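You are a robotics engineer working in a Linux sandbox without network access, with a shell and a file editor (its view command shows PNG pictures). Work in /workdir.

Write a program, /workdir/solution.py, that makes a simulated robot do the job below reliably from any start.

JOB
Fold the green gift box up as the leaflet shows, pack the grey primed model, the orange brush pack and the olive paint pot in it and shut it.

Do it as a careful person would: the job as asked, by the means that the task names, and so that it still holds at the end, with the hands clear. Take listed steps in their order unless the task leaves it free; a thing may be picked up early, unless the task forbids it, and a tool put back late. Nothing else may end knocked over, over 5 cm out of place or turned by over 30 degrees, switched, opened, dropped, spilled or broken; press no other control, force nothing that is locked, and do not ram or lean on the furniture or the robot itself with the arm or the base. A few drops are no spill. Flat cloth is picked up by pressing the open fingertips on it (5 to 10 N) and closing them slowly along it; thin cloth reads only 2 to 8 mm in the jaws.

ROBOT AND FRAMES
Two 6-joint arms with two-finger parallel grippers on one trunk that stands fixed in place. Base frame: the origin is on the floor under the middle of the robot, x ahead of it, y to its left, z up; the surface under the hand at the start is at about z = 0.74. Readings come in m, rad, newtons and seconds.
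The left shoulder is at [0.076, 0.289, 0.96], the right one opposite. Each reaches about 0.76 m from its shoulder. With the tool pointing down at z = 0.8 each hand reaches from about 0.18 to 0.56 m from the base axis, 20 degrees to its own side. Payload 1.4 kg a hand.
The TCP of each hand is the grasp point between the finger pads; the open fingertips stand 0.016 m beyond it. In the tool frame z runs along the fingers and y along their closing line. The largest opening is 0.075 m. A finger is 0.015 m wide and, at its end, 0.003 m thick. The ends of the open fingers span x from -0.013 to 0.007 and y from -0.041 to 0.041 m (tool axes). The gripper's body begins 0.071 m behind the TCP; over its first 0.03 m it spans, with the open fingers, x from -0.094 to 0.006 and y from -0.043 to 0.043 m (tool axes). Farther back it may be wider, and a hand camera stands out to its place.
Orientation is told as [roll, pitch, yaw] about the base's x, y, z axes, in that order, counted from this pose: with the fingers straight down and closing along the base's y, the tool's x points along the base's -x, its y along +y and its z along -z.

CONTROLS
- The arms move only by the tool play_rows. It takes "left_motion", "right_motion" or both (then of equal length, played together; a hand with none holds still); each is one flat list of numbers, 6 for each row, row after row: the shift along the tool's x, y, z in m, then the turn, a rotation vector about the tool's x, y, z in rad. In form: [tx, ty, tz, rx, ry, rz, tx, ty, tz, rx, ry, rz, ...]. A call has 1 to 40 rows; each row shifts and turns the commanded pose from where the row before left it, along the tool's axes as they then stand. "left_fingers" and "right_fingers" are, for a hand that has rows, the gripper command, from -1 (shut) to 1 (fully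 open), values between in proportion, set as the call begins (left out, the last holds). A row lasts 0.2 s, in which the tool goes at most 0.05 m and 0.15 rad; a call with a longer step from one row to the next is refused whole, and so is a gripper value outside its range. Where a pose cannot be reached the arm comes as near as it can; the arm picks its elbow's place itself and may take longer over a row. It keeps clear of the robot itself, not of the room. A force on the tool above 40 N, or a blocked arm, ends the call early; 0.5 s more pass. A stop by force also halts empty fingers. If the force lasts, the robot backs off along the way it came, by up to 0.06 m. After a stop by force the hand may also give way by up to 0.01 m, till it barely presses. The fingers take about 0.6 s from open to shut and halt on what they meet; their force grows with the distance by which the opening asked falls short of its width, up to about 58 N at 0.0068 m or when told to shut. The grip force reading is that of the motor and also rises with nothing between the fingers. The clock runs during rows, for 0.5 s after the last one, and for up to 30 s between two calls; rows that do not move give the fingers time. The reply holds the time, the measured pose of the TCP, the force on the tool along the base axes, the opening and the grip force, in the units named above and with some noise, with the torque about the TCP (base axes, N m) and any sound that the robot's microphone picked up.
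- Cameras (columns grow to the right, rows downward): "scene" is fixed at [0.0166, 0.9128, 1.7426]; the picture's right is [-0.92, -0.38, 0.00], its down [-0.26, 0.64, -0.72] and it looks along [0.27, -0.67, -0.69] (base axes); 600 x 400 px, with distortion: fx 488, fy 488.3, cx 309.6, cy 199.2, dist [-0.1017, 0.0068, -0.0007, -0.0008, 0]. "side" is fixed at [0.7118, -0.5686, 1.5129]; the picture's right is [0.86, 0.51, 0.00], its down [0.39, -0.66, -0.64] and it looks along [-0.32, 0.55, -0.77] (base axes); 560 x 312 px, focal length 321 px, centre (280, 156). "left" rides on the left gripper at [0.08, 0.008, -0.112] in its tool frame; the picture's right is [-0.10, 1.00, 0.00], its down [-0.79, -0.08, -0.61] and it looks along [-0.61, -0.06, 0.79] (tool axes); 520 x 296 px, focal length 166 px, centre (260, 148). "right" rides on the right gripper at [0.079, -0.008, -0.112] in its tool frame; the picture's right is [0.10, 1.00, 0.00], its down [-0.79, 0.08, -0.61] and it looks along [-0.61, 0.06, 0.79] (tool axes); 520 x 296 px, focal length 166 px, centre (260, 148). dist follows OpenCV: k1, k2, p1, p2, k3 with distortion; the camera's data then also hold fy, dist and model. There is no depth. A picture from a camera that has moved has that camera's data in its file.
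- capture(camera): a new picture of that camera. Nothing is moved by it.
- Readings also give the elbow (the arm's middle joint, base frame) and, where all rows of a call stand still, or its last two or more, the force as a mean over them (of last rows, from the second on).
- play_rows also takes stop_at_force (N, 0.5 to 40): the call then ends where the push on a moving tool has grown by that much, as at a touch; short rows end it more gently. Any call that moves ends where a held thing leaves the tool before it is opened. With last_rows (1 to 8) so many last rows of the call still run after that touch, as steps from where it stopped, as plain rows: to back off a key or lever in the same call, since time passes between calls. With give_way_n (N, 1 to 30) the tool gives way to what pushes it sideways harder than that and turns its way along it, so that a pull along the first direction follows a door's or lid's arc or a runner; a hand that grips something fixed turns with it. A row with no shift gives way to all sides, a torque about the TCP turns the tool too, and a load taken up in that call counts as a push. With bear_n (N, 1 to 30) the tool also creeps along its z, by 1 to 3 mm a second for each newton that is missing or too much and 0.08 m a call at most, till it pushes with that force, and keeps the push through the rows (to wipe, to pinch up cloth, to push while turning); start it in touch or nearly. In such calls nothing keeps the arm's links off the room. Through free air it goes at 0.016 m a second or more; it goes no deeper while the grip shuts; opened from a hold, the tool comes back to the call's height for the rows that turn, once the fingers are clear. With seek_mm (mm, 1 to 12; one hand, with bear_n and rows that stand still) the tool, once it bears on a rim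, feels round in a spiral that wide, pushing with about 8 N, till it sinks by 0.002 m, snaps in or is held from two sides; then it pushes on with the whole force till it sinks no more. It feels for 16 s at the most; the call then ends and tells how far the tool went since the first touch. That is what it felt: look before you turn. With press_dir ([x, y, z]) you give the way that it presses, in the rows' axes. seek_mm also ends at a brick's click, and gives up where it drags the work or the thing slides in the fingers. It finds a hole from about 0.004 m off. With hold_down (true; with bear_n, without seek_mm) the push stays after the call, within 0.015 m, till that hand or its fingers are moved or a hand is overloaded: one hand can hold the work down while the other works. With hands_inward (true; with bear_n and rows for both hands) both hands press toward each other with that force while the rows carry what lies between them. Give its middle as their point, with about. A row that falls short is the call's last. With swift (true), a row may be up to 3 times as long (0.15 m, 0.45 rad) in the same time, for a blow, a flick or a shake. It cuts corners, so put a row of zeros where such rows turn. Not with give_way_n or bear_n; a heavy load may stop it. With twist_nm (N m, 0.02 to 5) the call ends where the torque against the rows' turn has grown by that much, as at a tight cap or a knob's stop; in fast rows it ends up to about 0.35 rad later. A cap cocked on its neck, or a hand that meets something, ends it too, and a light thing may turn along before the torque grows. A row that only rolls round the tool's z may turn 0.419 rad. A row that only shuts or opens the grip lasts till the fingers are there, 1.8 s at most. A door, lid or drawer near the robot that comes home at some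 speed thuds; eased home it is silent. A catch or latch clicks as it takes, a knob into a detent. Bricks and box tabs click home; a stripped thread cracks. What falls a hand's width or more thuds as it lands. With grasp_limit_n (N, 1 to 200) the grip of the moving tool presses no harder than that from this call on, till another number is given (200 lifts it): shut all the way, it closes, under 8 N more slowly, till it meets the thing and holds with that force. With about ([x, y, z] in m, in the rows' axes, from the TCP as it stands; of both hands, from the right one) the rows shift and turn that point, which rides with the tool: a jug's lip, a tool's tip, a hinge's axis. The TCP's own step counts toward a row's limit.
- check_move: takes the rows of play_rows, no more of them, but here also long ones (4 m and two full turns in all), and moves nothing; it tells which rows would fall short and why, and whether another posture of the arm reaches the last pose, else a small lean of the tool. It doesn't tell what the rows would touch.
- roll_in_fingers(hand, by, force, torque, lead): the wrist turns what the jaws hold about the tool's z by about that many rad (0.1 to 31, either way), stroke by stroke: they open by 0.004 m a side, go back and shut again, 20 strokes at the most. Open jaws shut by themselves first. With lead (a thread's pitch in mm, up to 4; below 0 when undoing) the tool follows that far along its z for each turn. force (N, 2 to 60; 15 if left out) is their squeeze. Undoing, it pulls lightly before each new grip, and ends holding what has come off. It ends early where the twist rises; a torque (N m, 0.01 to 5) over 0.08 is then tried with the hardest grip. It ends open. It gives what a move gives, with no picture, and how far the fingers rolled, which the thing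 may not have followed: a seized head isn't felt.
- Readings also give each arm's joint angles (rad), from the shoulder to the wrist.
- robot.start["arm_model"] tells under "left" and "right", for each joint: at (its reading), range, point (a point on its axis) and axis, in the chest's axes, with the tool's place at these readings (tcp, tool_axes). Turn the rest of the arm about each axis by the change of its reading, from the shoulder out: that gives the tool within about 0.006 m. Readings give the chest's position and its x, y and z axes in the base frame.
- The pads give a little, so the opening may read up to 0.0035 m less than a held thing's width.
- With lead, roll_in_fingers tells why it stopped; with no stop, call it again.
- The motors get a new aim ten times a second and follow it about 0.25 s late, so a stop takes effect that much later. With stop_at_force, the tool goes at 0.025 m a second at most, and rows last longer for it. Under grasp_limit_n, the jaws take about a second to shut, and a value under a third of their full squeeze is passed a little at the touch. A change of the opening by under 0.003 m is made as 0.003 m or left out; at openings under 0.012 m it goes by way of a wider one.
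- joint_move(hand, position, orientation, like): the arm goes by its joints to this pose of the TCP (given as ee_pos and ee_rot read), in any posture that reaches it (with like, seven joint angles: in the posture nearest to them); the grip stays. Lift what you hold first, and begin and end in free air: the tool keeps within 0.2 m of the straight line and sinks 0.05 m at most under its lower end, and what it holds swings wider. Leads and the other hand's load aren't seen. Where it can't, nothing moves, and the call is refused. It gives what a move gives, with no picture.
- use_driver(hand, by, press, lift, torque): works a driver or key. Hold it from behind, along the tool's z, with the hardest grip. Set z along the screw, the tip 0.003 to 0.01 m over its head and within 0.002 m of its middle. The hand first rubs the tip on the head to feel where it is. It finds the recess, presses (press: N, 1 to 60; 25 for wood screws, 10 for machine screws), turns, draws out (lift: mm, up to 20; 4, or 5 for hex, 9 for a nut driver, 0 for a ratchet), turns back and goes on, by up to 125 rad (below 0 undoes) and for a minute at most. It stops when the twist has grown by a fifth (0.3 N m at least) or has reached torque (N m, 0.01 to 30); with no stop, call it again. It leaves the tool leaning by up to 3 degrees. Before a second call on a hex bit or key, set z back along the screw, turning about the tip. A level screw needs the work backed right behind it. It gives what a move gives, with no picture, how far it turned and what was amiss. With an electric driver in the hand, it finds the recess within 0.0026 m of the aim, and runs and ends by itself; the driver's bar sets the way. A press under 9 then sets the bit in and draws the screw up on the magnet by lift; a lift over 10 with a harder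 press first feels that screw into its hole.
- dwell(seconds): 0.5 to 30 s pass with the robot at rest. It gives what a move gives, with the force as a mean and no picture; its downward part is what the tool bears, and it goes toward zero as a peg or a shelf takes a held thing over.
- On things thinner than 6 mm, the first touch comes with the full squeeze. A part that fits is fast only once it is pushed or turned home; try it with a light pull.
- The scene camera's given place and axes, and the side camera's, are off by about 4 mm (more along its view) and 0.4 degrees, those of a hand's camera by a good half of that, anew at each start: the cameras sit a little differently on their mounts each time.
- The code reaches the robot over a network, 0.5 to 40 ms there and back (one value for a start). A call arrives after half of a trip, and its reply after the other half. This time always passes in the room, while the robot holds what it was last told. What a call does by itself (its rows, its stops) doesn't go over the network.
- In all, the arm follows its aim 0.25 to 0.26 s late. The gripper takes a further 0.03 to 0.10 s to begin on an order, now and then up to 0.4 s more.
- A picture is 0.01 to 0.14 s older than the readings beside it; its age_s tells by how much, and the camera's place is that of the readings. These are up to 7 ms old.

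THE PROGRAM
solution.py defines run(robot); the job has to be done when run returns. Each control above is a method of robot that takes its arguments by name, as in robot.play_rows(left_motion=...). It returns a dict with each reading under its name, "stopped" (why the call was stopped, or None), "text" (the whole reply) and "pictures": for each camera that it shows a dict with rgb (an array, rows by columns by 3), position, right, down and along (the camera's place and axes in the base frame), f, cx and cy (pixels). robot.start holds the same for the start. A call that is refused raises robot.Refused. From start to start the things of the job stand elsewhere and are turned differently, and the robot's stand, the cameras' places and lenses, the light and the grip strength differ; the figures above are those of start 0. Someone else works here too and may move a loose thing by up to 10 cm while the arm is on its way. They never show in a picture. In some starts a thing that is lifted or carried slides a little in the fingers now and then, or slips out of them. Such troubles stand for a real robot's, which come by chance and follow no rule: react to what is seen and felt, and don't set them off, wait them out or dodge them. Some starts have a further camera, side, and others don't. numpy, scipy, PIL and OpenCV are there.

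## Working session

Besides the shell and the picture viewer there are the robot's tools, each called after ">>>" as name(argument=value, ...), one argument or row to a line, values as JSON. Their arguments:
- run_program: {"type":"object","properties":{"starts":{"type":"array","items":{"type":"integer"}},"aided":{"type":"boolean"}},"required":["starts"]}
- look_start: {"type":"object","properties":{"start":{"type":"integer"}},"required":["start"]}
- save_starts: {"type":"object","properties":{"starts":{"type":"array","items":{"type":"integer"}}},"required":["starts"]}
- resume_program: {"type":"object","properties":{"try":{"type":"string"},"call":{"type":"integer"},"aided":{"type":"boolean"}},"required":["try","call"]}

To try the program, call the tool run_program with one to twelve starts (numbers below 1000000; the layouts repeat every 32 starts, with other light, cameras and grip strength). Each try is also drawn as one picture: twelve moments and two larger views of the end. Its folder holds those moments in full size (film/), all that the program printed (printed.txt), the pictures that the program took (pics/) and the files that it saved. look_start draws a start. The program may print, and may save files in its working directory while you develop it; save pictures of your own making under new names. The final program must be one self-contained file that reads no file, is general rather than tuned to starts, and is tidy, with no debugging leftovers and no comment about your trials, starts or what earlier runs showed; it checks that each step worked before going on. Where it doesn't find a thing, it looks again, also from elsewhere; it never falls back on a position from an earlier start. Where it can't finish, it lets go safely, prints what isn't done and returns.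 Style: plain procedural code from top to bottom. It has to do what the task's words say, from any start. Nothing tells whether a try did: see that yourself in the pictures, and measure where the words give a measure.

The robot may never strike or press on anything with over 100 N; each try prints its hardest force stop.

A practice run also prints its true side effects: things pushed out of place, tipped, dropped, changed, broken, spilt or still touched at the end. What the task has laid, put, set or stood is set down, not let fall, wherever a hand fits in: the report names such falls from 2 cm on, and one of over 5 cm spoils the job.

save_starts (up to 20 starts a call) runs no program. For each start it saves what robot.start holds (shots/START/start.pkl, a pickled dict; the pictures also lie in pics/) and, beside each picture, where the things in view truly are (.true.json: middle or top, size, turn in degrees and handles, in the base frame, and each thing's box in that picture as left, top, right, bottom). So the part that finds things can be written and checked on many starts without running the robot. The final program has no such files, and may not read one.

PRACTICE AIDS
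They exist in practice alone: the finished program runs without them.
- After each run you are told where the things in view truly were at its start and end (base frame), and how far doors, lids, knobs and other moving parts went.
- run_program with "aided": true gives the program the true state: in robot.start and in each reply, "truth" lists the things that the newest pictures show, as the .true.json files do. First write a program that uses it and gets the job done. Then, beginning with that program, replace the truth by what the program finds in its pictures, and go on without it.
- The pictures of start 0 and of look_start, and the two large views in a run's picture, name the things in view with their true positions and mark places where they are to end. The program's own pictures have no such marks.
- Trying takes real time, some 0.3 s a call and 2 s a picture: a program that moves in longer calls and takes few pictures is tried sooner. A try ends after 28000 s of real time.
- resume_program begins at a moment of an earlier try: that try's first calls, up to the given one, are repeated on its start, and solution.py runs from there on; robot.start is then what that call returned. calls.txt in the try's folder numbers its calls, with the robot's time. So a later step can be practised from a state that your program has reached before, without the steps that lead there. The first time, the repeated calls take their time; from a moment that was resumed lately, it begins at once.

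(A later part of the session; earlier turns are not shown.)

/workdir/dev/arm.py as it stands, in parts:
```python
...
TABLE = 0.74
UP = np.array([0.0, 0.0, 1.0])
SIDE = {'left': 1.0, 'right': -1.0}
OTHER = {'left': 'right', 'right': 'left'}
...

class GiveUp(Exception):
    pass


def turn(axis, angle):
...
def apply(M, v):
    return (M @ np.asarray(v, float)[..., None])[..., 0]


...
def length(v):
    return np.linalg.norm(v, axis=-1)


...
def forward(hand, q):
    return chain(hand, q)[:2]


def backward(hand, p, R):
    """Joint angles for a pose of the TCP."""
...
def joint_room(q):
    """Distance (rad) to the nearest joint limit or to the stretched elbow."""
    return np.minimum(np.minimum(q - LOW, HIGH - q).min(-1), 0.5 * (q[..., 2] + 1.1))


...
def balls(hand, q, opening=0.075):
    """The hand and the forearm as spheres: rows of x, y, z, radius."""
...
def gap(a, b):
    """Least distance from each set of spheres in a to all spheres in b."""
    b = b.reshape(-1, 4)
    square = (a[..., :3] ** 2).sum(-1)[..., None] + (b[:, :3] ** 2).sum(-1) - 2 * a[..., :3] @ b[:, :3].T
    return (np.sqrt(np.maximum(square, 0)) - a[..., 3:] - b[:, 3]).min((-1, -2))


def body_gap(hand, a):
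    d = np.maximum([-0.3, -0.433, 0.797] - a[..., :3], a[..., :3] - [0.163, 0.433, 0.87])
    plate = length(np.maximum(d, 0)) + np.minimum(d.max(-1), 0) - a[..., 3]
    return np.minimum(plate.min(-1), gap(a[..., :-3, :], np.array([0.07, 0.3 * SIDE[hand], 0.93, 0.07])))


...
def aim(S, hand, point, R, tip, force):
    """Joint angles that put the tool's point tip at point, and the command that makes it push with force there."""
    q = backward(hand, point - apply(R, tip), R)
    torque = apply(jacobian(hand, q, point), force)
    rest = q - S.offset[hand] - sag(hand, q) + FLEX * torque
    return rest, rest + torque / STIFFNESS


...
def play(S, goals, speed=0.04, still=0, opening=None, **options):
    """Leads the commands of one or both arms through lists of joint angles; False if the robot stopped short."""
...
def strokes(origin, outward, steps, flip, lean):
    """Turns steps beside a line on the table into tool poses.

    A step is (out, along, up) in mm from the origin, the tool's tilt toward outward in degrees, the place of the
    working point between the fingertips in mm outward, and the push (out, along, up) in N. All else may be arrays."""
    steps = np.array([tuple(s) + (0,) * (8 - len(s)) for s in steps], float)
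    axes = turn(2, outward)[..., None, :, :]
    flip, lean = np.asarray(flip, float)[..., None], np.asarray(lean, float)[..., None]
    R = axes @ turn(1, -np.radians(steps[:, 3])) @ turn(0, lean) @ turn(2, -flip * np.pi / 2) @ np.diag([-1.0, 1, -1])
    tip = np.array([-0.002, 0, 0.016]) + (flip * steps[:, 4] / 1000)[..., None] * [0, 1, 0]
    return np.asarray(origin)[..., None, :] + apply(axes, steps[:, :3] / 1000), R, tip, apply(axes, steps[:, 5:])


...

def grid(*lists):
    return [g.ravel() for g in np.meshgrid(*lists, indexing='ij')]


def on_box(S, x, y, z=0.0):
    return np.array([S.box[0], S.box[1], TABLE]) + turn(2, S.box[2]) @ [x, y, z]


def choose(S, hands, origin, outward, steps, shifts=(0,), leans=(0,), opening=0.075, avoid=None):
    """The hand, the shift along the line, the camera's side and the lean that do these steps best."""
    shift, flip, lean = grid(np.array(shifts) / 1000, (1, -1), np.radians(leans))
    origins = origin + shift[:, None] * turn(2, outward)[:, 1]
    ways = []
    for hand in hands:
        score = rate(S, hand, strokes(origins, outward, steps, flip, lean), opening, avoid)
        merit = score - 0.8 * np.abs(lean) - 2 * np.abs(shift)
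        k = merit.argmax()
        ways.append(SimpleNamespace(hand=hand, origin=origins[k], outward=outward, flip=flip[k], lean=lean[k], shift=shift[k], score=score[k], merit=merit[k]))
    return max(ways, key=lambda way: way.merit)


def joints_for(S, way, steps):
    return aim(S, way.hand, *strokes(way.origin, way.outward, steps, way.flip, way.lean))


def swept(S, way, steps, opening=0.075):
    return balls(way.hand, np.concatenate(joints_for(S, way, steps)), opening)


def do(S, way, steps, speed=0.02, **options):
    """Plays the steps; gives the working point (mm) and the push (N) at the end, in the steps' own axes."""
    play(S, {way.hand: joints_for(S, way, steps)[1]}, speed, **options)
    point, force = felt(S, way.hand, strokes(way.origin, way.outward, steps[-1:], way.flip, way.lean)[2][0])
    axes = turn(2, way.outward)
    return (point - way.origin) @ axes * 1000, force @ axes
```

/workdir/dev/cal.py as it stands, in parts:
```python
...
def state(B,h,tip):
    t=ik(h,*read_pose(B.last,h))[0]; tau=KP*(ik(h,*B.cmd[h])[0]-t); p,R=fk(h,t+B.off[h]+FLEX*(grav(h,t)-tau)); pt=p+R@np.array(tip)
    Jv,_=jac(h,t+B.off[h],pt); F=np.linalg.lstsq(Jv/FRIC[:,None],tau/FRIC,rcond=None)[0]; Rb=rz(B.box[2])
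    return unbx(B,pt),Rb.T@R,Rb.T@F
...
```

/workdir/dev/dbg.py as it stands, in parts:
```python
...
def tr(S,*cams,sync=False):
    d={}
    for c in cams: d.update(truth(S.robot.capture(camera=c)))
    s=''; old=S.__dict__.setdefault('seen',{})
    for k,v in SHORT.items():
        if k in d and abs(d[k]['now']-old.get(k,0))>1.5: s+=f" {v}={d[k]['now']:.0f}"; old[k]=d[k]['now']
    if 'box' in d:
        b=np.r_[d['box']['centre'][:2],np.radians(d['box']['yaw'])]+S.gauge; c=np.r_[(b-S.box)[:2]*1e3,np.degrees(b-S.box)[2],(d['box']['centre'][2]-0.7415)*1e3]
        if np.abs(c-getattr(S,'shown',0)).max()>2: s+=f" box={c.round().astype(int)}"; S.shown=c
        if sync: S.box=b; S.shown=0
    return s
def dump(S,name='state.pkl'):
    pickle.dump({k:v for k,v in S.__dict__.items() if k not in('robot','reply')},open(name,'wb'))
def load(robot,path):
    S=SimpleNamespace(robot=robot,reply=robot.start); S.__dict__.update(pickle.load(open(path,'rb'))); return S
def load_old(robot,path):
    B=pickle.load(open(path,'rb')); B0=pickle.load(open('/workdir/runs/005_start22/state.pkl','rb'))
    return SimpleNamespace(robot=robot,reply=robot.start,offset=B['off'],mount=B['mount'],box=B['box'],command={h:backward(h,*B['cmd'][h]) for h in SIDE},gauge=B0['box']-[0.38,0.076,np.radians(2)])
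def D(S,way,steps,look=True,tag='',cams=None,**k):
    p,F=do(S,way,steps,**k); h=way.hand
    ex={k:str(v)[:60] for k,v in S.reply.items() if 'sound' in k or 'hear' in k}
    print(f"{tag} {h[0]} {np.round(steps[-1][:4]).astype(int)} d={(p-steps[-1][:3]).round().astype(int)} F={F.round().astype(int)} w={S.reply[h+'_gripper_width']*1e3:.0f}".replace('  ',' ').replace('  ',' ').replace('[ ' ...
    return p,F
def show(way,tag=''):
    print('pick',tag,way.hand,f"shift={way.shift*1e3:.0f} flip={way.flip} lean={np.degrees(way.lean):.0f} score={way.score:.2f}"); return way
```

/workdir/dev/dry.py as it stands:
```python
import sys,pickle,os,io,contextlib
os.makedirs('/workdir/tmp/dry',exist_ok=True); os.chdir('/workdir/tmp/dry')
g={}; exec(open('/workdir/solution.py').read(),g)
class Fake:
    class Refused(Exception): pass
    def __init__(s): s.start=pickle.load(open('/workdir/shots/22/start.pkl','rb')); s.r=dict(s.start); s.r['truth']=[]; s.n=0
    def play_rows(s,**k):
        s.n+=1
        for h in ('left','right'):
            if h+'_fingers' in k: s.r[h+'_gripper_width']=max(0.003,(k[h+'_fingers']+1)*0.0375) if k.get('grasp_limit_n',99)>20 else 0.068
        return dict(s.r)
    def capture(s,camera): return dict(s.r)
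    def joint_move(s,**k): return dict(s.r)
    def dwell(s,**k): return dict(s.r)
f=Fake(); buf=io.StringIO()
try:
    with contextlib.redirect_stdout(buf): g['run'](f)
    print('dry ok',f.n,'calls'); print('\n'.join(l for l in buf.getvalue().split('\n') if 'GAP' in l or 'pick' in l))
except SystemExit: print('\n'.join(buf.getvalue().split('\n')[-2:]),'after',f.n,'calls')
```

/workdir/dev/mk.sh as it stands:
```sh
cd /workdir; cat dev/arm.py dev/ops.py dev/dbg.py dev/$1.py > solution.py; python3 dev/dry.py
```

```bash
cd /workdir; python3 - <<'EOF'
s=open('dev/arm.py').read()
a=s.index("    tip = np.array([-0.002, 0, 0.016])"); b=s.index("def grid(")
s=s[:a]+'''    corner = -0.0015 - 0.0075 * np.clip(R[..., 2, 0] / 0.1, -1, 1)
    tip = np.stack([corner, flip * steps[:, 4] / 1000 + 0 * corner, 0.016 + 0 * corner], -1)
    return np.asarray(origin)[..., None, :] + apply(axes, steps[:, :3] / 1000), R, tip, apply(axes, steps[:, 5:])


def rate(S, hand, poses, opening=0.075, avoid=None, things=None):
    """How well the arm can do each row of poses: 1 is with ease, below 0 is not at all."""
    rest, command = aim(S, hand, *poses)
    both = np.concatenate([rest, command], -2)
    lag = length(forward(hand, rest)[0] - forward(hand, command)[0]).max(-1)
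    score = np.minimum(np.minimum(joint_room(both).min(-1) / 0.15, (0.118 - lag) / 0.02), 1)
    good = np.flatnonzero(score > -0.3)
    spheres, real = balls(hand, both[good], opening), balls(hand, rest[good], opening)
    bulk = real[..., FINGER_BALLS:, :]
    over = (bulk[..., 2] - bulk[..., 3]).min(-1) - poses[0][good][..., 2]
    score[good] = np.minimum(score[good], np.minimum((body_gap(hand, spheres).min(-1) - 0.005) / 0.02, (over.min(-1) - 0.012) / 0.015))
    for k, i in enumerate(good):
        if avoid is not None and score[i] > -0.3:
            score[i] = min(score[i], (gap(spheres[k], avoid).min() - 0.005) / 0.02)
        if things is not None and len(things) and score[i] > -0.3:
            score[i] = min(score[i], gap(real[k], things).min() / 0.008)
    return score


'''+s[b:]
s=s.replace("\n\nclass GiveUp","FINGER_BALLS = 8\n\n\nclass GiveUp",1).replace("0)])\nFINGER","0)])\nFINGER")
a=s.index("def choose("); b=s.index("def joints_for")
s=s[:a]+s[b:]
open('dev/arm.py','w').write(s)
EOF
grep -n -B3 -A3 "^FINGER_BALLS" dev/arm.py
cat > dev/model.py <<'EOF'


HALF_PANELS = {
    'floor': (None, None, [(0, -76.6), (91.4, -76.6), (91.4, 76.6), (0, 76.6)]),
    'side': ('floor', (91.4, 0, 0), [(91.4, -74), (139.5, -74), (139.5, 74), (91.4, 74)]),
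    'front ear': ('side', (116, -73.2, -90), [(94, -73.2), (94, -132), (127, -132), (138, -112), (138, -73.2)]),
    'back ear': ('side', (116, 73.2, 90), [(138, 73.2), (138, 111), (127, 131), (94, 131), (94, 73.2)]),
    'front wall': ('floor', (0, -76.6, -90), [(0, -125.7), (91, -125.7), (91, -76.6), (0, -76.6)]),
    'wall top': ('front wall', (0, -125.7, -90), [(0, -132.4), (88, -132.4), (88, -125.7), (0, -125.7)]),
    'inner wall': ('wall top', (0, -132.4, -90), [(0, -178), (33, -178), (34, -181), (66, -181), (67, -178), (85, -178), (88, -132.4), (0, -132.4)]),
    'back wall': ('floor', (0, 76.6, 90), [(0, 76.6), (90, 76.6), (90, 125.6), (0, 125.6)]),
    'lid': ('back wall', (0, 125.6, 90), [(0, 125.6), (87, 125.6), (87, 268.4), (0, 268.4)]),
    'wing': ('lid', (87, 212, 0), [(87, 133), (97, 137), (108, 148), (118, 163), (126, 177), (126, 247), (87, 261)]),
    'flap': ('lid', (0, 268.4, 90), [(0, 268.4), (82, 268.4), (70, 309), (0, 309)])}


def make_panels():
    """The blank's panels: parent, a point of the crease, the way outward from it, the outline and points on the face."""
    panels = {}
    for name, (parent, crease, half) in HALF_PANELS.items():
        half = np.array(half) / 1000
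        x, y, outward = crease or (0, 0, 0)
        for sign, prefix in ((1, 'right '), (-1, 'left ')) if half[0, 0] else ((1, ''),):
            outline = (half * [sign, 1])[::sign] if prefix else np.r_[half[1:-1], half[-2:0:-1] * [-1, 1]]
            mesh = np.stack(grid(*[np.linspace(a, b, int((b - a) / 0.012) + 2) for a, b in zip(outline.min(0), outline.max(0))]), 1)
            mesh = mesh[[cv2.pointPolygonTest(np.float32(outline * 1000), tuple(p * 1000), True) > -1 for p in mesh]]
            panels[prefix + name] = SimpleNamespace(
                parent=prefix + parent if parent == 'side' else parent, crease=np.array([sign * x / 1000, y / 1000, 0]),
                outward=np.radians(outward + 180 * (sign < 0 and outward == 0)),
                outline=np.c_[outline, np.zeros(len(outline))], mesh=np.c_[mesh, np.zeros(len(mesh))])
    return panels


PANELS = make_panels()
CARD = 0.0028


def frames(box, folds):
    """For each panel, the turn and the shift that carry its points from the flat blank to the room."""
    placed = {'floor': (turn(2, box[2]), np.array([box[0], box[1], TABLE + CARD / 2]))}
    for name, panel in list(PANELS.items())[1:]:
        R, t = placed[panel.parent]
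        fold = turn(2, panel.outward) @ turn(1, -np.radians(folds[name])) @ turn(2, -panel.outward)
        placed[name] = R @ fold, t + R @ (panel.crease - fold @ panel.crease)
    return placed


def raised(S, without=()):
    """Points of the card that stand up from the table, as spheres."""
    points = np.concatenate([PANELS[name].mesh @ R.T + t for name, (R, t) in frames(S.box, S.folds).items() if name not in without])
    points = points[points[:, 2] > TABLE + 0.014]
    return np.c_[points, np.full(len(points), 0.002)]
EOF
cat > dev/ops.py <<'EOF'


def arc(angle, radius, *more):
    return (radius * np.cos(np.radians(angle)), 0, 1.4 + radius * np.sin(np.radians(angle))) + more


def home(S, hand):
    return backward(hand, np.array([0.25, 0.42 * SIDE[hand], 0.95]), np.diag([-1.0, 1, -1]))


def lifted(hand, q, height):
    p, R = forward(hand, q)
    for rise in np.arange(max(TABLE + height - p[2], 0), 0, -0.02):
        up = backward(hand, p + rise * UP, R)
        if joint_room(up) > 0.03:
            return up
    return q


def travel(S, hand, goal, height=0.12, **options):
    play(S, {hand: [lifted(hand, S.command[hand], height), lifted(hand, goal, height), goal]}, 0.045, **options)


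def park(S, hand):
    travel(S, hand, home(S, hand))


def approach(S, way, step, **options):
    travel(S, way.hand, joints_for(S, way, [step])[1][0], **options)


def touch(S, way, step):
    """Sets the fingertips down gently at a step, and then builds up its push."""
    out, along, up, tilt, finger = step[:5]
    above = (out, along, up + 8, tilt, finger)
    return do(S, way, [above, above, (out, along, up, tilt, finger, 0, 0, -4), step], (0.03, 0.03, 0.004, 0.02))


def resync(S, hand):
    p, R = forward(hand, S.command[hand])
    yaw, pitch, roll = Rotation.from_matrix(R @ np.diag([-1.0, 1, -1])).as_euler('ZYX')
    S.reply = S.robot.joint_move(hand=hand, position=p.tolist(), orientation=[roll, pitch, yaw], like=S.reply[hand + '_joint angles'])


def find_ways(S, hands, origin, outward, steps, shifts=(0,), leans=(0,), opening=0.075, avoid=None, things=None, bonus=0.0):
    """All ways to do these steps, the best first: the hand, a shift along the line, the camera's side and a lean."""
    shift, flip, lean = grid(np.array(shifts) / 1000, (1, -1), np.radians(leans))
    origins = origin + shift[:, None] * turn(2, outward)[:, 1]
    ways = []
    for hand in hands:
        score = rate(S, hand, strokes(origins, outward, steps, flip, lean), opening, avoid, things)
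        ways += [SimpleNamespace(hand=hand, origin=origins[k], outward=outward, flip=flip[k], lean=lean[k], shift=shift[k], steps=steps, opening=opening,
                                 score=score[k], merit=score[k] - 0.4 * abs(lean[k]) - 2 * abs(shift[k]) + bonus) for k in range(len(score))]
    return sorted(ways, key=lambda way: -way.merit)


def plan_hold(S, hand, spots, across, push, avoid, things):
    """The best way to press on the card with open fingers that lie about along across."""
    k, outward, flip, lean = grid(np.arange(len(spots)), across + np.radians([-45, 0, 45]), (1, -1), np.radians([-36, -24, -12, 0, 12, 24, 36]))
    poses = strokes(spots[k], outward, [(0, 0, 70, 0), (0, 0, 3, 0)], flip, lean)
    poses[3][:, 1] = push
    score = rate(S, hand, poses, HOLD_OPENING, avoid, things)
    merit = score - 0.3 * np.abs(lean) - 0.2 * np.abs(outward - across)
    i = merit.argmax()
    return SimpleNamespace(hand=hand, origin=spots[k[i]], outward=outward[i], flip=flip[i], lean=lean[i], shift=0,
                           push=tuple(push @ turn(2, outward[i])), score=score[i], merit=merit[i])


HOLD_OPENING = 0.06


def hold(S, way):
    approach(S, way, (0, 0, 60, 0), opening=HOLD_OPENING)
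    touch(S, way, (0, 0, 3, 0, 0, 0, 0, way.push[2]))
    do(S, way, [(0, 0, 3, 0, 0) + way.push], 0.03)


def unhold(S, way):
    do(S, way, [(0, 0, 3, 0, 0, 0, 0, way.push[2]), (0, 0, 3, 0), (0, 0, 70, 0)], 0.03)
    park(S, way.hand)


def with_holder(S, ways, held, spots, across, push, tries=8):
    """The best of these ways together with a way for the other hand to hold the card during the steps held(way)."""
    best, things = None, raised(S)
    for way in ways[:tries]:
        if best and way.merit + 0.9 < best[0].merit + best[1].merit:
            break
        holder = plan_hold(S, OTHER[way.hand], spots(way), across, push, swept(S, way, held(way), way.opening), things)
        if not best or way.merit + holder.merit > best[0].merit + best[1].merit:
            best = way, holder
    return best


def crease_of(S, name):
    panel = PANELS[name]
    return on_box(S, *panel.crease[:2]), S.box[2] + panel.outward


def carry(angle, radius, tilt, finger, radial, tangential):
    """A step on a flap's arc, with its push split along and across the flap."""
    c, s = np.cos(np.radians(angle)), np.sin(np.radians(angle))
    return (radius * c, 0, radius * s, tilt, finger, -radial * c - tangential * s, 0, tangential * c - radial * s)


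def lift_steps(width, tilt, Q=11):
    return [(width + 9, 0, 0, tilt, 20, 0, 0, -4), (width, 0, 0, tilt, 20, -5, 0, -4), (width, 0, 0, tilt, 20, -Q, 0, -2)] + [
        carry(angle, width, tilt, 20, Q, P) for angle, P in ((4, 1.5), (10, 3.5), (20, 4), (32, 4), (45, 4))]


def sweep_steps(width, tilt):
    r = width - 14
    return [(width + 8, 0, 2, tilt, 20), (width - 5, 0, 2, tilt, 20, -8, 0, 0), (width - 7, 0, 8, tilt, 20, -8, 0, 1.5),
            arc(28, r + 2, tilt, 20, -7, 0, 1.5), arc(48, r, tilt, 20, -6, 0, 1), arc(70, r - 3, tilt / 2, 20, -5, 0, 0)]


def plan_raise(S, name, width, shifts, depths):
    origin, outward = crease_of(S, name)
    axes, things = turn(2, outward), raised(S, [name] + [n for n, p in PANELS.items() if p.parent == name])
    ways = []
    for ramp in (-24, -14, -4, 4):
        steps = [(width + 9, 0, 50, max(ramp, -4), 20)] + lift_steps(width, max(ramp, -4)) + sweep_steps(width, ramp)
        for way in find_ways(S, SIDE, origin, outward, steps, shifts, range(-40, 41, 10), 0.04, None, things, -0.015 * ramp):
            way.ramp = ramp
            ways.append(way)
    ways.sort(key=lambda way: -way.merit)
    spots = lambda way: np.array([origin + axes @ [-depth, np.clip(way.shift + off, -0.035, 0.035), 0] for depth in depths for off in (-0.02, 0, 0.02)])
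    return with_holder(S, ways, lambda way: way.steps[::2], spots, outward + np.pi / 2, axes @ [6, 0, -21])
EOF
python3 - <<'EOF'
s=open('/workdir/dev/dbg.py').read()
s=s.replace("        if k in d and abs(d[k]['now']-old","        if k in d: S.folds[k.replace('lid wing','wing').replace('lid flap','flap')]=d[k]['now']\n        if k in d and abs(d[k]['now']-old")
s=s.replace("S.__dict__.update(pickle.load(open(path,'rb'))); return S","S.folds={n:0.0 for n in PANELS}; S.__dict__.update(pickle.load(open(path,'rb'))); return S")
s=s.replace("reply=robot.start,offset=B['off']","reply=robot.start,folds={n:0.0 for n in PANELS},offset=B['off']")
s=s.replace("score={way.score:.2f}\")","score={way.score:.2f}\",getattr(way,'ramp',''))")
open('/workdir/dev/dbg.py','w').write(s)
EOF
echo 'cd /workdir; cat dev/arm.py dev/model.py dev/ops.py dev/dbg.py dev/$1.py > solution.py; python3 dev/dry.py' > dev/mk.sh
cat > dev/e18.py <<'EOF'
def run(robot):
    S=load_old(robot,'/workdir/runs/005_start22/state.pkl'); print(tr(S,'side',sync=True))
    for h in SIDE: park(S,h)
    for name in ('right side','left side'):
        t=time.time(); w,H=plan_raise(S,name,48,(-40,-20,0,20,40),(0.07,0.1,0.13,0.155)); show(w); show(H); print('pick t',time.time()-t,(H.origin-on_box(S,0,0)).round(3))
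        hold(S,H); approach(S,w,w.steps[0],opening=0.04)
        L=lift_steps(48,max(w.ramp,-4)); touch(S,w,L[0])
        D(S,w,L[1:3],speed=0.015)
        for q in (L[3:5],L[5:6],L[6:7]): D(S,w,q,speed=0.006)
        D(S,w,L[7:],speed=0.006,still=8)
        W=sweep_steps(48,w.ramp)
        D(S,w,[arc(35,50,L[0][3],20),arc(20,58,w.ramp,20),W[0]],speed=0.015)
        for q in W[1:]: D(S,w,[q],speed=0.01)
        D(S,w,[arc(85,30,-5)],opening=0,grasp_limit_n=200,still=2)
        unhold(S,H)
        do(S,w,[arc(75,30,-10)],opening=0.04,still=2); D(S,w,[(10,0,80,-5)]); park(S,w.hand); print(tr(S,'side',sync=True))
    dump(S)
EOF
sh dev/mk.sh e18
```

```text
21-HAND_BALLS = np.array([(2, 0, 12, 8, 1), (4, 6, -14, 9, 1), (6, 20, -58, 9, 1), (-35, 12, -25, 12, 1), (-78, 22, -56, 11, 1),
22-                       (-19, 40, -88, 10, 2), (-80, 31, -85, 14, 2), (-44, 0, -115, 28, 0), (-43, 0, -156, 33, 0),
23-                       (8, 0, -133, 10, 0), (42, 0, -124, 10, 0), (90, 0, -123, 15, 0)])
24:FINGER_BALLS = 8
25-
26-
27-class GiveUp(Exception):
dry ok 46 calls
pick  left shift=20 flip=-1 lean=-10 score=0.99 -4
pick  right shift=0 flip=-1 lean=-24 score=0.86 
pick t 0.5734694004058838 [-0.063  0.021  0.   ]
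pick  left shift=20 flip=-1 lean=0 score=0.90 -14
pick  right shift=0 flip=-1 lean=24 score=-0.37 
pick t 0.445476770401001 [-0.022 -0.035  0.   ]
```

```bash
cd /workdir; sed -i 's/tries=8/tries=60/' dev/ops.py; sh dev/mk.sh e18
```

```text
dry ok 46 calls
pick  left shift=20 flip=-1 lean=-10 score=0.99 -4
pick  right shift=0 flip=-1 lean=-24 score=0.86 
pick t 2.115177869796753 [-0.063  0.021  0.   ]
pick  left shift=20 flip=-1 lean=0 score=0.90 -14
pick  right shift=0 flip=-1 lean=24 score=-0.37 
pick t 2.8894925117492676 [-0.022 -0.035  0.   ]
```

```bash
cd /workdir; cat > tmp/study3.py <<'EOF'
for f in ('arm','model','ops'): exec(open(f'dev/{f}.py').read())
S=SimpleNamespace(offset={h:np.zeros(6) for h in SIDE},folds={n:0.0 for n in PANELS},box=np.array([0.38,0.076,0.035]))
name='left side'; width=48
origin, outward = crease_of(S, name); axes=turn(2,outward)
for h in SIDE:
  for ramp in (-24,-14,-4):
    steps = [(width + 9, 0, 50, max(ramp, -4), 20)] + lift_steps(width, max(ramp, -4)) + sweep_steps(width, ramp)
    W=find_ways(S,(h,),origin,outward,steps,(-40,0,40),range(-40,41,10),0.04)
    print(h,ramp,[(int(w.shift*1e3),int(w.flip),round(np.degrees(w.lean)),round(w.score,2)) for w in W[:5]])
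    for w in W[:2]:
      for N in (21,16):
        sp=np.array([origin + axes @ [-d, np.clip(w.shift + off, -0.035, 0.035), 0] for d in (0.07,0.1,0.13,0.155) for off in (-0.02, 0, 0.02)])
        H=plan_hold(S,OTHER[h],sp,outward+np.pi/2,axes@[6,0,-N],swept(S,w,steps[::2],0.04),None)
        H0=plan_hold(S,OTHER[h],sp,outward+np.pi/2,axes@[6,0,-N],None,None)
        print('    ',N,round(H.score,2),round(H0.score,2),(H.origin-on_box(S,0,0)).round(3),np.degrees(H.lean))
EOF
python3 tmp/study3.py
```

```text
left -24 [(0, -1, -10, np.float64(-0.13)), (0, -1, 0, np.float64(-0.21)), (40, -1, -10, np.float64(-0.06)), (0, -1, -20, np.float64(-0.08)), (40, -1, -20, np.float64(0.0))]
     21 -0.36 1.0 [ 0.064 -0.018  0.   ] 0.0
     16 -0.35 1.0 [-0.022  0.019  0.   ] 24.000000000000004
     21 -0.36 1.0 [ 0.064 -0.018  0.   ] 0.0
     16 -0.35 1.0 [-0.022  0.019  0.   ] 24.000000000000004
left -14 [(0, -1, -20, np.float64(0.74)), (0, -1, 0, np.float64(0.59)), (40, -1, -20, np.float64(0.81)), (40, -1, 0, np.float64(0.66)), (0, -1, -10, np.float64(0.64))]
     21 -0.36 1.0 [ 0.064 -0.018  0.   ] 0.0
     16 -0.35 1.0 [-0.022  0.019  0.   ] 24.000000000000004
     21 -0.36 1.0 [ 0.064 -0.018  0.   ] 0.0
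     16 -0.35 1.0 [-0.022  0.019  0.   ] 24.000000000000004
left -4 [(0, -1, 0, np.float64(1.0)), (0, -1, -10, np.float64(1.0)), (0, -1, 10, np.float64(1.0)), (-40, -1, 0, np.float64(1.0)), (40, -1, 0, np.float64(1.0))]
     21 -0.36 1.0 [ 0.064 -0.018  0.   ] 0.0
     16 -0.35 1.0 [-0.022  0.019  0.   ] 24.000000000000004
     21 -0.36 1.0 [ 0.064 -0.018  0.   ] 0.0
     16 -0.35 1.0 [-0.022  0.019  0.   ] 24.000000000000004
right -24 [(0, 1, 0, np.float64(-0.28)), (40, 1, 0, np.float64(-0.21)), (0, 1, 10, np.float64(-0.24)), (40, 1, 10, np.float64(-0.16)), (0, 1, 20, np.float64(-0.25))]
     21 -0.02 1.0 [0.063 0.022 0.   ] -24.000000000000004
     16 0.27 1.0 [0.063 0.022 0.   ] -24.000000000000004
     21 -0.42 1.0 [ 0.009 -0.02   0.   ] 24.000000000000004
     16 -0.12 1.0 [ 0.064 -0.018  0.   ] -12.000000000000002
right -14 [(0, 1, 0, np.float64(0.52)), (40, 1, 0, np.float64(0.6)), (0, 1, 10, np.float64(0.54)), (40, 1, 10, np.float64(0.61)), (0, 1, -10, np.float64(0.52))]
     21 -0.12 1.0 [0.063 0.022 0.   ] -24.000000000000004
     16 0.15 1.0 [0.063 0.022 0.   ] -24.000000000000004
     21 -0.42 1.0 [ 0.009 -0.02   0.   ] 24.000000000000004
     16 -0.13 1.0 [ 0.065 -0.033  0.   ] -12.000000000000002
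right -4 [(0, 1, 0, np.float64(1.0)), (0, 1, -10, np.float64(1.0)), (0, 1, 10, np.float64(1.0)), (-40, 1, 0, np.float64(1.0)), (40, 1, 0, np.float64(1.0))]
     21 -0.34 1.0 [0.009 0.    0.   ] -24.000000000000004
     16 -0.17 1.0 [0.063 0.022 0.   ] -24.000000000000004
     21 -0.34 1.0 [0.009 0.    0.   ] -24.000000000000004
     16 -0.34 1.0 [0.009 0.    0.   ] -24.000000000000004
```

```bash
cd /workdir; sed -i "s/for name in ('right side','left side')/for name in ('right side',)/" dev/e18.py; sh dev/mk.sh e18
```

```text
dry ok 24 calls
pick  left shift=20 flip=-1 lean=-10 score=0.99 -4
pick  right shift=0 flip=-1 lean=-24 score=0.86 
pick t 3.1277225017547607 [-0.063  0.021  0.   ]
```

>>> resume_program(
  try="005_start22",
  call=24,
  aided=true,
)

```text
start 22: the program crashed; ended at 76 s after 33 calls; force stops 0; side effects: none; picture: runs/041_start22/film.png
truly, at the start (base frame, m): green gift box middle [0.38, 0.076, 0.741], turned 2.0 degrees; grey primed model middle [0.477, -0.145, 0.757], turned -62.0 degrees; green gift box inside top [0.38, 0.078, 0.743], turned 2.0 degrees; orange brush pack middle [0.321, -0.212, 0.75], turned 0.0 degrees; olive paint pot middle [0.309, -0.15, 0.756], turned -64.0 degrees; green gift box left side middle [0.264, 0.073, 0.741], turned to 0.0 degrees (shut 90.0, open 0.0); green gift box left back ear middle [0.261, 0.173, 0.741], turned to 0.0 degrees (shut 90.0, open 0.0); green gift box back wall middle [0.377, 0.177, 0.741], turned to -0.0 degrees (shut 90.0, open 0.0); green gift box inner wall middle [0.384, -0.081, 0.741], turned to -0.0 degrees (shut 90.0, open 0.0); green gift box wall top middle [0.383, -0.053, 0.741], turned to -0.0 degrees (shut 90.0, open 0.0); green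 gift box left front ear middle [0.267, -0.03, 0.741], turned to -0.0 degrees (shut 90.0, open 0.0); green gift box front wall middle [0.383, -0.025, 0.741], turned to -0.0 degrees (shut 90.0, open 0.0); green gift box left lid wing middle [0.268, 0.273, 0.741], turned to 0.0 degrees (shut 90.0, open 0.0); green gift box lid middle [0.374, 0.273, 0.741], turned to 0.0 degrees (shut 90.0, open 0.0); green gift box right side middle [0.496, 0.079, 0.741], turned to 0.0 degrees (shut 90.0, open 0.0); green gift box right back ear middle [0.493, 0.18, 0.741], turned to 0.0 degrees (shut 90.0, open 0.0)
truly, at the end (base frame, m): green gift box middle [0.381, 0.076, 0.742], turned 2.0 degrees; grey primed model middle [0.477, -0.145, 0.757], turned -62.0 degrees; green gift box inside top [0.381, 0.077, 0.743], turned 2.0 degrees; orange brush pack middle [0.321, -0.212, 0.75], turned 0.0 degrees; olive paint pot middle [0.309, -0.15, 0.756], turned -64.0 degrees; green gift box right side middle [0.497, 0.079, 0.744], turned to 5.9 degrees (shut 90.0, open 0.0); green gift box left side middle [0.265, 0.073, 0.742], turned to 0.0 degrees (shut 90.0, open 0.0); green gift box right back ear middle [0.494, 0.18, 0.744], turned to 0.0 degrees (shut 90.0, open 0.0); green gift box left back ear middle [0.263, 0.173, 0.742], turned to 0.0 degrees (shut 90.0, open 0.0); green gift box back wall middle [0.379, 0.177, 0.742], turned to -0.0 degrees (shut 90.0, open 0.0); green gift box right front ear middle [0.5, -0.024, 0.744], turned to -0.0 degrees (shut 90.0, open 0.0); green gift box left front ear middle [0.268, -0.03, 0.742], turned to 0.0 degrees (shut 90.0, open 0.0); green gift box front wall middle [0.384, -0.025, 0.742], turned to 0.0 degrees (shut 90.0, open 0.0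); green gift box wall top middle [0.385, -0.053, 0.742], turned to -0.0 degrees (shut 90.0, open 0.0); green gift box right lid wing middle [0.482, 0.279, 0.741], turned to -0.0 degrees (shut 90.0, open 0.0); green gift box inner wall middle [0.386, -0.081, 0.742], turned to -0.0 degrees (shut 90.0, open 0.0)
truly, parts that move: green gift box left side turns from 90 (shut) to 0 (open) degrees: 0 at the start, 0 to 0 on the way, 0 at the end; green gift box left back ear turns from 90 (shut) to 0 (open) degrees: 0 at the start, 0 to 0 on the way, 0 at the end; green gift box back wall turns from 90 (shut) to 0 (open) degrees: -0 at the start, -0 to -0 on the way, -0 at the end; green gift box inner wall turns from 90 (shut) to 0 (open) degrees: -0 at the start, -0 to -0 on the way, -0 at the end; green gift box wall top turns from 90 (shut) to 0 (open) degrees: -0 at the start, -0 to -0 on the way, -0 at the end; green gift box left front ear turns from 90 (shut) to 0 (open) degrees: -0 at the start, -0 to -0 on the way, 0 at the end; green gift box front wall turns from 90 (shut) to 0 (open) degrees: -0 at the start, -0 to -0 on the way, 0 at the end; green gift box left lid wing turns from 90 (shut) to 0 (open) degrees: 0 at the start, 0 to 0 on the way, 0 at the end

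pick  left shift=20 flip=-1 lean=-10 score=0.99 -4
pick  right shift=0 flip=-1 lean=-24 score=0.86 
pick t 3.095870018005371 [-0.063  0.021  0.   ]
 l [48 0 0 -4] d=[5 1 0] F=[-11 0 -2] w=41  
 l [47 0 8 -4] d=[5 1 -1] F=[-12 0 2] w=41   RS=9
 l [45 0 16 -4] d=[7 1 -4] F=[-13 0 2] w=41   RS=15
 l [41 0 25 -4] d=[8 1 -6] F=[-13 0 0] w=40   RS=10
 l [34 0 34 -4] d=[-106 18 -32] F=[0 0 1] w=40   RS=4
 l [56 0 2 -4] d=[-1 -2 3] F=[0 0 0] w=40  
 l [43 0 2 -4] d=[8 -4 5] F=[-9 0 -1] w=41   RS=7
 l [41 0 8 -4] d=[-46 3 -4] F=[-3 -1 0] w=40  
 l [32 0 18 -4] d=[-58 3 -10] F=[0 0 1] w=40  
 l [23 0 27 -4] d=[-51 2 -11] F=[0 0 1] w=40  
 l [11 0 31 -2] d=[-44 3 -14] F=[0 0 1] w=40  
 l [3 0 31 -5] d=[-2 -1 2] F=[0 0 0] w=0  
STOP None {'right hand out of reach, approached as far as the arm can': 'row 9 (row 9: the arm would meet the other arm; short by 0.018 m and 0.0 rad)'}
Traceback (most recent call last):
  File "solution.py", line 478, in run
    unhold(S,H)
    ~~~~~~^^^^^
  File "solution.py", line 385, in unhold
    do(S, way, [(0, 0, 3, 0, 0, 0, 0, way.push[2]), (0, 0, 3, 0), (0, 0, 70, 0)], 0.03)
    ~~^^^^^^^^^^^^^^^^^^^^^^^^^^^^^^^^^^^^^^^^^^^^^^^^^^^^^^^^^^^^^^^^^^^^^^^^^^^^^^^^^
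  File "solution.py", line 251, in do
    play(S, {way.hand: joints_for(S, way, steps)[1]}, speed, **options)
    ~~~~^^^^^^^^^^^^^^^^^^^^^^^^^^^^^^^^^^^^^^^^^^^^^^^^^^^^^^^^^^^^^^^
  File "solution.py", line 196, in play
    raise GiveUp('the arm stopped short')
<run_path>.GiveUp: the arm stopped short
```

```bash
cd /workdir; python3 - <<'EOF'
s=open('dev/ops.py').read()
a=s.index("def plan_hold("); b=s.index("HOLD_OPENING = ")
s=s[:a]+'''def find_holds(S, hand, spots, across, push, things):
    """Ways to press on the card with open fingers that lie about along across, the best first."""
    k, outward, flip, lean = grid(np.arange(len(spots)), across + np.radians([-50, 0, 50]), (1, -1), np.radians([-36, -18, 0, 18, 36]))
    poses = strokes(spots[k], outward, [(0, 0, 50, 0), (0, 0, 3, 0)], flip, lean)
    poses[3][:, 1] = push
    score = rate(S, hand, poses, HOLD_OPENING, None, things)
    merit = score - 0.3 * np.abs(lean) - 0.2 * np.abs(outward - across)
    order = [i for i in np.argsort(-merit) if score[i] > -0.2]
    rest, command = aim(S, hand, *[a[order, 1] for a in poses])
    spheres = np.concatenate([balls(hand, rest, HOLD_OPENING), balls(hand, command, HOLD_OPENING)], -2)
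    return [SimpleNamespace(hand=hand, origin=spots[k[i]], outward=outward[i], flip=flip[i], lean=lean[i], shift=0, spheres=s,
                            push=tuple(push @ turn(2, outward[i])), score=score[i], merit=merit[i]) for i, s in zip(order, spheres)]


'''+s[b:]
a=s.index("def with_holder("); b=s.index("def crease_of")
s=s[:a]+'''def with_holder(S, ways, held, holds, offset=1.0):
    """The best pair of a way and a hold by the other hand that lies within offset of the way's line of push."""
    best, top = None, -1.0
    for way in ways[:150]:
        if way.merit + 1 < top or way.score < -0.2:
            continue
        along = turn(2, way.outward)[:, 1]
        near = [h for h in holds[OTHER[way.hand]] if abs((h.origin - way.origin) @ along) <= offset and way.merit + h.merit > top][:120]
        if near:
            room = (gap(np.array([h.spheres for h in near]), swept(S, way, held(way), way.opening)) - 0.004) / 0.016
            scores = np.minimum([h.score for h in near], room)
            total = way.merit + np.array([h.merit - h.score for h in near]) + scores + 2 * np.minimum(np.minimum(scores, way.score) - 0.4, 0)
            if total.max() > top:
                top, best = total.max(), (way, near[total.argmax()], min(way.score, scores[total.argmax()]))
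    return best


'''+s[b:]
a=s.index("def lift_steps(")
s=s[:a]+'''def lift_steps(width, tilt, Q=10):
    return [(width + 9, 0, 0, tilt, 15, 0, 0, -4), (width, 0, 0, tilt, 15, -5, 0, -4), (width, 0, 0, tilt, 15, -Q, 0, -2)] + [
        carry(angle, width, tilt, 15, Q * share, P) for angle, share, P in ((4, 1, 1.5), (10, 1, 3.5), (20, 1, 4), (32, 0.9, 4), (45, 0.7, 4))]


def plan_raise(S, name, width, shifts, depths, push=19):
    origin, outward = crease_of(S, name)
    axes, things = turn(2, outward), raised(S, [name] + [n for n, p in PANELS.items() if p.parent == name])
    ways = []
    for ramp in (-18, -10, -3, 4):
        steps = [(width + 9, 0, 50, ramp, 15)] + lift_steps(width, ramp)[::2] + [lift_steps(width, ramp)[-1], arc(85, 30, -5)]
        for way in find_ways(S, SIDE, origin, outward, steps, shifts, range(-36, 37, 12), 0.03, None, things, -0.015 * ramp):
            way.ramp = ramp
            ways.append(way)
    ways.sort(key=lambda way: -way.merit)
    spots = np.array([origin + axes @ [-depth, along, 0] for depth in depths for along in (-0.035, 0, 0.035)])
    holds = {hand: find_holds(S, hand, spots, outward + np.pi / 2, axes @ [5, 0, -push], things) for hand in SIDE}
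    return with_holder(S, ways, lambda way: [way.steps[i] for i in (2, 4, 6)], holds, 0.026)
'''
open('dev/ops.py','w').write(s)
EOF
cat > tmp/study3.py <<'EOF'
import sys,os
os.environ['OMP_NUM_THREADS']='1';os.environ['OPENBLAS_NUM_THREADS']='1'
for f in ('arm','model','ops'): exec(open(f'dev/{f}.py').read())
S=SimpleNamespace(offset={h:np.zeros(6) for h in SIDE},folds={n:0.0 for n in PANELS})
def f(r): return ' .  ' if r is None or r[2]<0 else '%s%s%-2d'%(r[0].hand[0],'#' if r[2]>0.95 else int(r[2]*10),max(0,-r[0].ramp))
for yaw in eval(sys.argv[1]):
  print('yaw',yaw)
  for x in (0.34,0.38,0.42,0.46):
    s=''
    for y in (0.0,0.07,0.14,0.21,0.28):
        S.box=np.array([x,y,np.radians(yaw)])
        s+=' | '+' '.join(f(plan_raise(S,n,48,(-55,-25,0,25,55),(0.07,0.1,0.13))) for n in ('right side','left side'))
    print(x,s,flush=True)
EOF
time (python3 tmp/study3.py "(-30,-15,0)" > tmp/o1 & python3 tmp/study3.py "(15,30,45)" > tmp/o2; wait); cat tmp/o1 tmp/o2
```

```text
yaw -30
0.34  | r#18 l710 | r#18 l93  | r#18 l70  | r#18 l23  | r#18  .  
0.38  | r#18 l83  | r818 l818 | r#10 l610 | r#18  .   | r510  .  
0.42  | r#18 l93  | r#18 l710 | r#18 l110 | r#10 r118 |  .    .  
0.46  | r#18 l518 | r#18 l03  | r#10  .   | r30   .   |  .    .  
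yaw -15
0.34  | r#18 l63  | l#3  l33  | l#3  l20  | r410  .   |  .    .  
0.38  | r#18 l83  | l#3  l418 | l#3  r418 | r43  r03  |  .    .  
0.42  | r#10 l618 | r#3  r618 | l#0  r518 |  .   r218 |  .    .  
0.46  | r#3  l618 | r33  l118 |  .    .   |  .    .   |  .    .  
yaw 0
0.34  | l#18  .   | l#18  .   | l610  .   | l710  .   |  .    .  
0.38  | l810 l410 | l810 r43  | l53  r63  | l53  r410 |  .   r210
0.42  | l#3  l718 | l#3  r#18 | l#3  r618 | l63  r318 |  .   r218
0.46  | r20  l418 | l80  r418 | l70  r318 |  .   r018 |  .    .  
yaw 15
0.34  | l#18 r63  | l#18 r00  | l#18 r00  | l518 r10  |  .   r00 
0.38  | l#18 r83  | l#18 r63  | l#18 r63  | l810 r610 |  .   r418
0.42  | l#10 r618 | l#10 r#10 | l#10 r918 | l53  r818 |  .   r618
0.46  | l#3  r618 | l#3  r818 | l63  r918 | l13  r518 |  .    .  
yaw 30
0.34  | l#18 r710 | l#18 r710 | l#18 r710 | l718 r40  | l218 r410
0.38  | l#18 r83  | l#18 r710 | l#18 r#3  | l718 r810 |  .   r418
0.42  | l#18 r93  | l#18 r#3  | l#18 r810 | l418 r810 |  .   r618
0.46  | l#18 r518 | l#18 r#3  | l810 r#3  | l110 r910 |  .    .  
yaw 45
0.34  | l#18 r#18 | l#18 r#18 | l#18 r810 | l#18 r810 | l318 r910
0.38  | l#18 r#18 | l#18 r#18 | l#18 r#3  | l#18 r810 | l010 r618
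0.42  | l#18 r918 | l#18 r#18 | l#18 r#3  | l818 r910 |  .    .  
0.46  | l#18 r818 | l#18 r718 | l#18 r818 |  .   r218 |  .    .  
real	0m21.808s
user	0m38.600s
sys	0m2.328s
```

```bash
cd /workdir; python3 - <<'EOF'
s=open('dev/ops.py').read()
s=s.replace("(32, 0.9, 4), (45, 0.7, 4))]","(32, 0.9, 4), (45, 0.7, 4))] + [\n        arc(62, width - 7, tilt, 15, -7, 0, -1), arc(80, width - 16, tilt / 2, 15, -6.5, 0, 0)]")
s=s.replace("lift_steps(width, ramp)[::2] + [lift_steps(width, ramp)[-1], arc(85, 30, -5)]","[lift_steps(width, ramp)[i] for i in (0, 2, 4, 6, 7, 9)] + [arc(85, 30, -5)]")
s=s.replace("for i in (2, 4, 6)], holds","for i in (2, 4, 6, 7)], holds")
s=s.replace("(0, 0, 3, 0), (0, 0, 70, 0)], 0.03)","(0, 0, 3, 0), (0, 0, 50, 0)], 0.03)")
open('dev/ops.py','w').write(s)
EOF
cat > dev/e18.py <<'EOF'
def run(robot):
    S=load_old(robot,'/workdir/runs/005_start22/state.pkl'); print(tr(S,'side',sync=True))
    for h in SIDE: park(S,h)
    for name in ('right side','left side'):
        w,H,sc=plan_raise(S,name,48,(-55,-25,0,25,55),(0.07,0.1,0.13)); show(w); show(H); print('pick t',sc,(H.origin-on_box(S,0,0)).round(3))
        hold(S,H); approach(S,w,w.steps[0],opening=0.03); L=lift_steps(48,w.ramp)
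        for k in range(4):
            touch(S,w,L[0])
            p,F=D(S,w,L[1:],speed=[0.015]*2+[0.006]*7,still=2)
            if p[0]>-20: break
            do(S,w,[(p[0],0,50,w.ramp,15),w.steps[0]],0.04)
        D(S,w,[arc(85,30,-5)],opening=0,grasp_limit_n=200,still=2)
        unhold(S,H)
        D(S,w,[arc(a,30,a-90,0,0,0,-6) for a in (95,108,120,130)],still=10)
        do(S,w,[arc(a,30,a-90,0,0,0,-2) for a in (120,108,95,82)])
        do(S,w,[arc(82,30,-8)],opening=0.04,still=2); D(S,w,[(5,0,80,-5)])
        park(S,w.hand); print(tr(S,'side',sync=True)); dump(S,name[0]+'.pkl')
EOF
sh dev/mk.sh e18
```

```text
dry ok 50 calls
pick  left shift=25 flip=-1 lean=-12 score=1.00 -3
pick  right shift=0 flip=1 lean=-36 score=0.88 
pick t 0.8849247288202383 [-0.039  0.001  0.   ]
pick  right shift=25 flip=1 lean=-24 score=0.60 -3
pick  left shift=0 flip=-1 lean=-18 score=1.00 
pick t 0.3592193299097122 [ 0.038 -0.036  0.   ]
```

>>> resume_program(
  try="005_start22",
  call=24,
  aided=true,
)

```text
start 22: the program crashed; ended at 131 s after 41 calls; force stops 0; side effects: gift is still touched; picture: runs/042_start22/film.png
truly, at the start (base frame, m): green gift box middle [0.38, 0.076, 0.741], turned 2.0 degrees; grey primed model middle [0.477, -0.145, 0.757], turned -62.0 degrees; green gift box inside top [0.38, 0.078, 0.743], turned 2.0 degrees; orange brush pack middle [0.321, -0.212, 0.75], turned 0.0 degrees; olive paint pot middle [0.309, -0.15, 0.756], turned -64.0 degrees; green gift box left side middle [0.264, 0.073, 0.741], turned to 0.0 degrees (shut 90.0, open 0.0); green gift box left back ear middle [0.261, 0.173, 0.741], turned to 0.0 degrees (shut 90.0, open 0.0); green gift box back wall middle [0.377, 0.177, 0.741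], turned to -0.0 degrees (shut 90.0, open 0.0); green gift box inner wall middle [0.384, -0.081, 0.741], turned to -0.0 degrees (shut 90.0, open 0.0); green gift box wall top middle [0.383, -0.053, 0.741], turned to -0.0 degrees (shut 90.0, open 0.0); green gift box left front ear middle [0.267, -0.03, 0.741], turned to -0.0 degrees (shut 90.0, open 0.0); green gift box front wall middle [0.383, -0.025, 0.741], turned to -0.0 degrees (shut 90.0, open 0.0); green gift box left lid wing middle [0.268, 0.273, 0.741], turned to 0.0 degrees (shut 90.0, open 0.0); green gift box lid middle [0.374, 0.273, 0.741], turned to 0.0 degrees (shut 90.0, open 0.0); green gift box right side middle [0.496, 0.079, 0.741], turned to 0.0 degrees (shut 90.0, open 0.0); green gift box right back ear middle [0.493, 0.18, 0.741], turned to 0.0 degrees (shut 90.0, open 0.0)
truly, at the end (base frame, m): green gift box middle [0.381, 0.072, 0.741], turned 1.0 degrees; grey primed model middle [0.477, -0.145, 0.757], turned -62.0 degrees; green gift box inside top [0.381, 0.074, 0.743], turned 1.0 degrees; orange brush pack middle [0.321, -0.212, 0.75], turned 0.0 degrees; olive paint pot middle [0.309, -0.15, 0.756], turned -64.0 degrees; green gift box front wall middle [0.383, -0.029, 0.742], turned to 0.0 degrees (shut 90.0, open 0.0); green gift box right side middle [0.497, 0.074, 0.742], turned to 0.0 degrees (shut 90.0, open 0.0); green gift box wall top middle [0.383, -0.057, 0.742], turned to -0.0 degrees (shut 90.0, open 0.0); green gift box left side middle [0.265, 0.071, 0.741], turned to -0.0 degrees (shut 90.0, open 0.0); green gift box right front ear middle [0.499, -0.028, 0.742], turned to 0.8 degrees (shut 90.0, open 0.0); green gift box inner wall middle [0.383, -0.084,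 0.742], turned to -0.0 degrees (shut 90.0, open 0.0); green gift box left front ear middle [0.267, -0.032, 0.742], turned to 0.0 degrees (shut 90.0, open 0.0); green gift box back wall middle [0.38, 0.174, 0.741], turned to 0.0 degrees (shut 90.0, open 0.0); green gift box left back ear middle [0.264, 0.172, 0.742], turned to 0.2 degrees (shut 90.0, open 0.0); green gift box right back ear middle [0.496, 0.175, 0.742], turned to 0.1 degrees (shut 90.0, open 0.0); green gift box lid middle [0.378, 0.27, 0.742], turned to -0.0 degrees (shut 90.0, open 0.0)
truly, parts that move: green gift box left side turns from 90 (shut) to 0 (open) degrees: 0 at the start, 0 to 0.1 on the way, -0 at the end; green gift box left back ear turns from 90 (shut) to 0 (open) degrees: 0 at the start, 0 to 0.2 on the way, 0.2 at the end; green gift box back wall turns from 90 (shut) to 0 (open) degrees: -0 at the start, -0 to 0.1 on the way, 0 at the end; green gift box inner wall turns from 90 (shut) to 0 (open) degrees: -0 at the start, -0 to -0 on the way, -0 at the end; green gift box wall top turns from 90 (shut) to 0 (open) degrees: -0 at the start, -0 to -0 on the way, -0 at the end; green gift box left front ear turns from 90 (shut) to 0 (open) degrees: -0 at the start, -0 to -0 on the way, 0 at the end; green gift box front wall turns from 90 (shut) to 0 (open) degrees: -0 at the start, -0 to -0 on the way, 0 at the end; green gift box left lid wing turns from 90 (shut) to 0 (open) degrees: 0 at the start, 0 to 0 on the way, 0 at the end

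pick  left shift=25 flip=-1 lean=-12 score=1.00 -3
pick  right shift=0 flip=1 lean=-36 score=0.88 
pick t 0.8849247288202383 [-0.039  0.001  0.   ]
 l [6 0 33 -2] d=[-59 6 -14] F=[0 0 1] w=30  
 l [6 0 33 -2] d=[-59 5 -15] F=[0 0 1] w=30  
 l [6 0 33 -2] d=[-60 4 -14] F=[0 0 1] w=30  
 l [6 0 33 -2] d=[-61 6 -16] F=[0 1 1] w=30  
 l [3 0 31 -5] d=[-3 1 -3] F=[0 0 1] w=0  
 l [-19 0 24 40] d=[-17 14 -21] F=[1 -1 -4] w=0  
 l [5 0 80 -5] d=[-2 -1 -4] F=[0 1 1] w=40   box=[ 1 -4 -1  0]

pick  right shift=25 flip=1 lean=-24 score=0.64 -3
pick  left shift=0 flip=-1 lean=-18 score=1.00 
pick t 0.2340134358229677 [ 0.037 -0.036  0.   ]
STOP None {'right hand out of reach, approached as far as the arm can': 'row 22 (row 22: the arm would meet the other arm; short by 0.005 m and 0.0 rad)'}
Traceback (most recent call last):
  File "solution.py", line 475, in run
    p,F=D(S,w,L[1:],speed=[0.015]*2+[0.006]*7,still=2)
        ~^^^^^^^^^^^^^^^^^^^^^^^^^^^^^^^^^^^^^^^^^^^^^
  File "solution.py", line 461, in D
    p,F=do(S,way,steps,**k); h=way.hand
        ~~^^^^^^^^^^^^^^^^^
  File "solution.py", line 251, in do
    play(S, {way.hand: joints_for(S, way, steps)[1]}, speed, **options)
    ~~~~^^^^^^^^^^^^^^^^^^^^^^^^^^^^^^^^^^^^^^^^^^^^^^^^^^^^^^^^^^^^^^^
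  File "solution.py", line 196, in play
    raise GiveUp('the arm stopped short')
<run_path>.GiveUp: the arm stopped short
```

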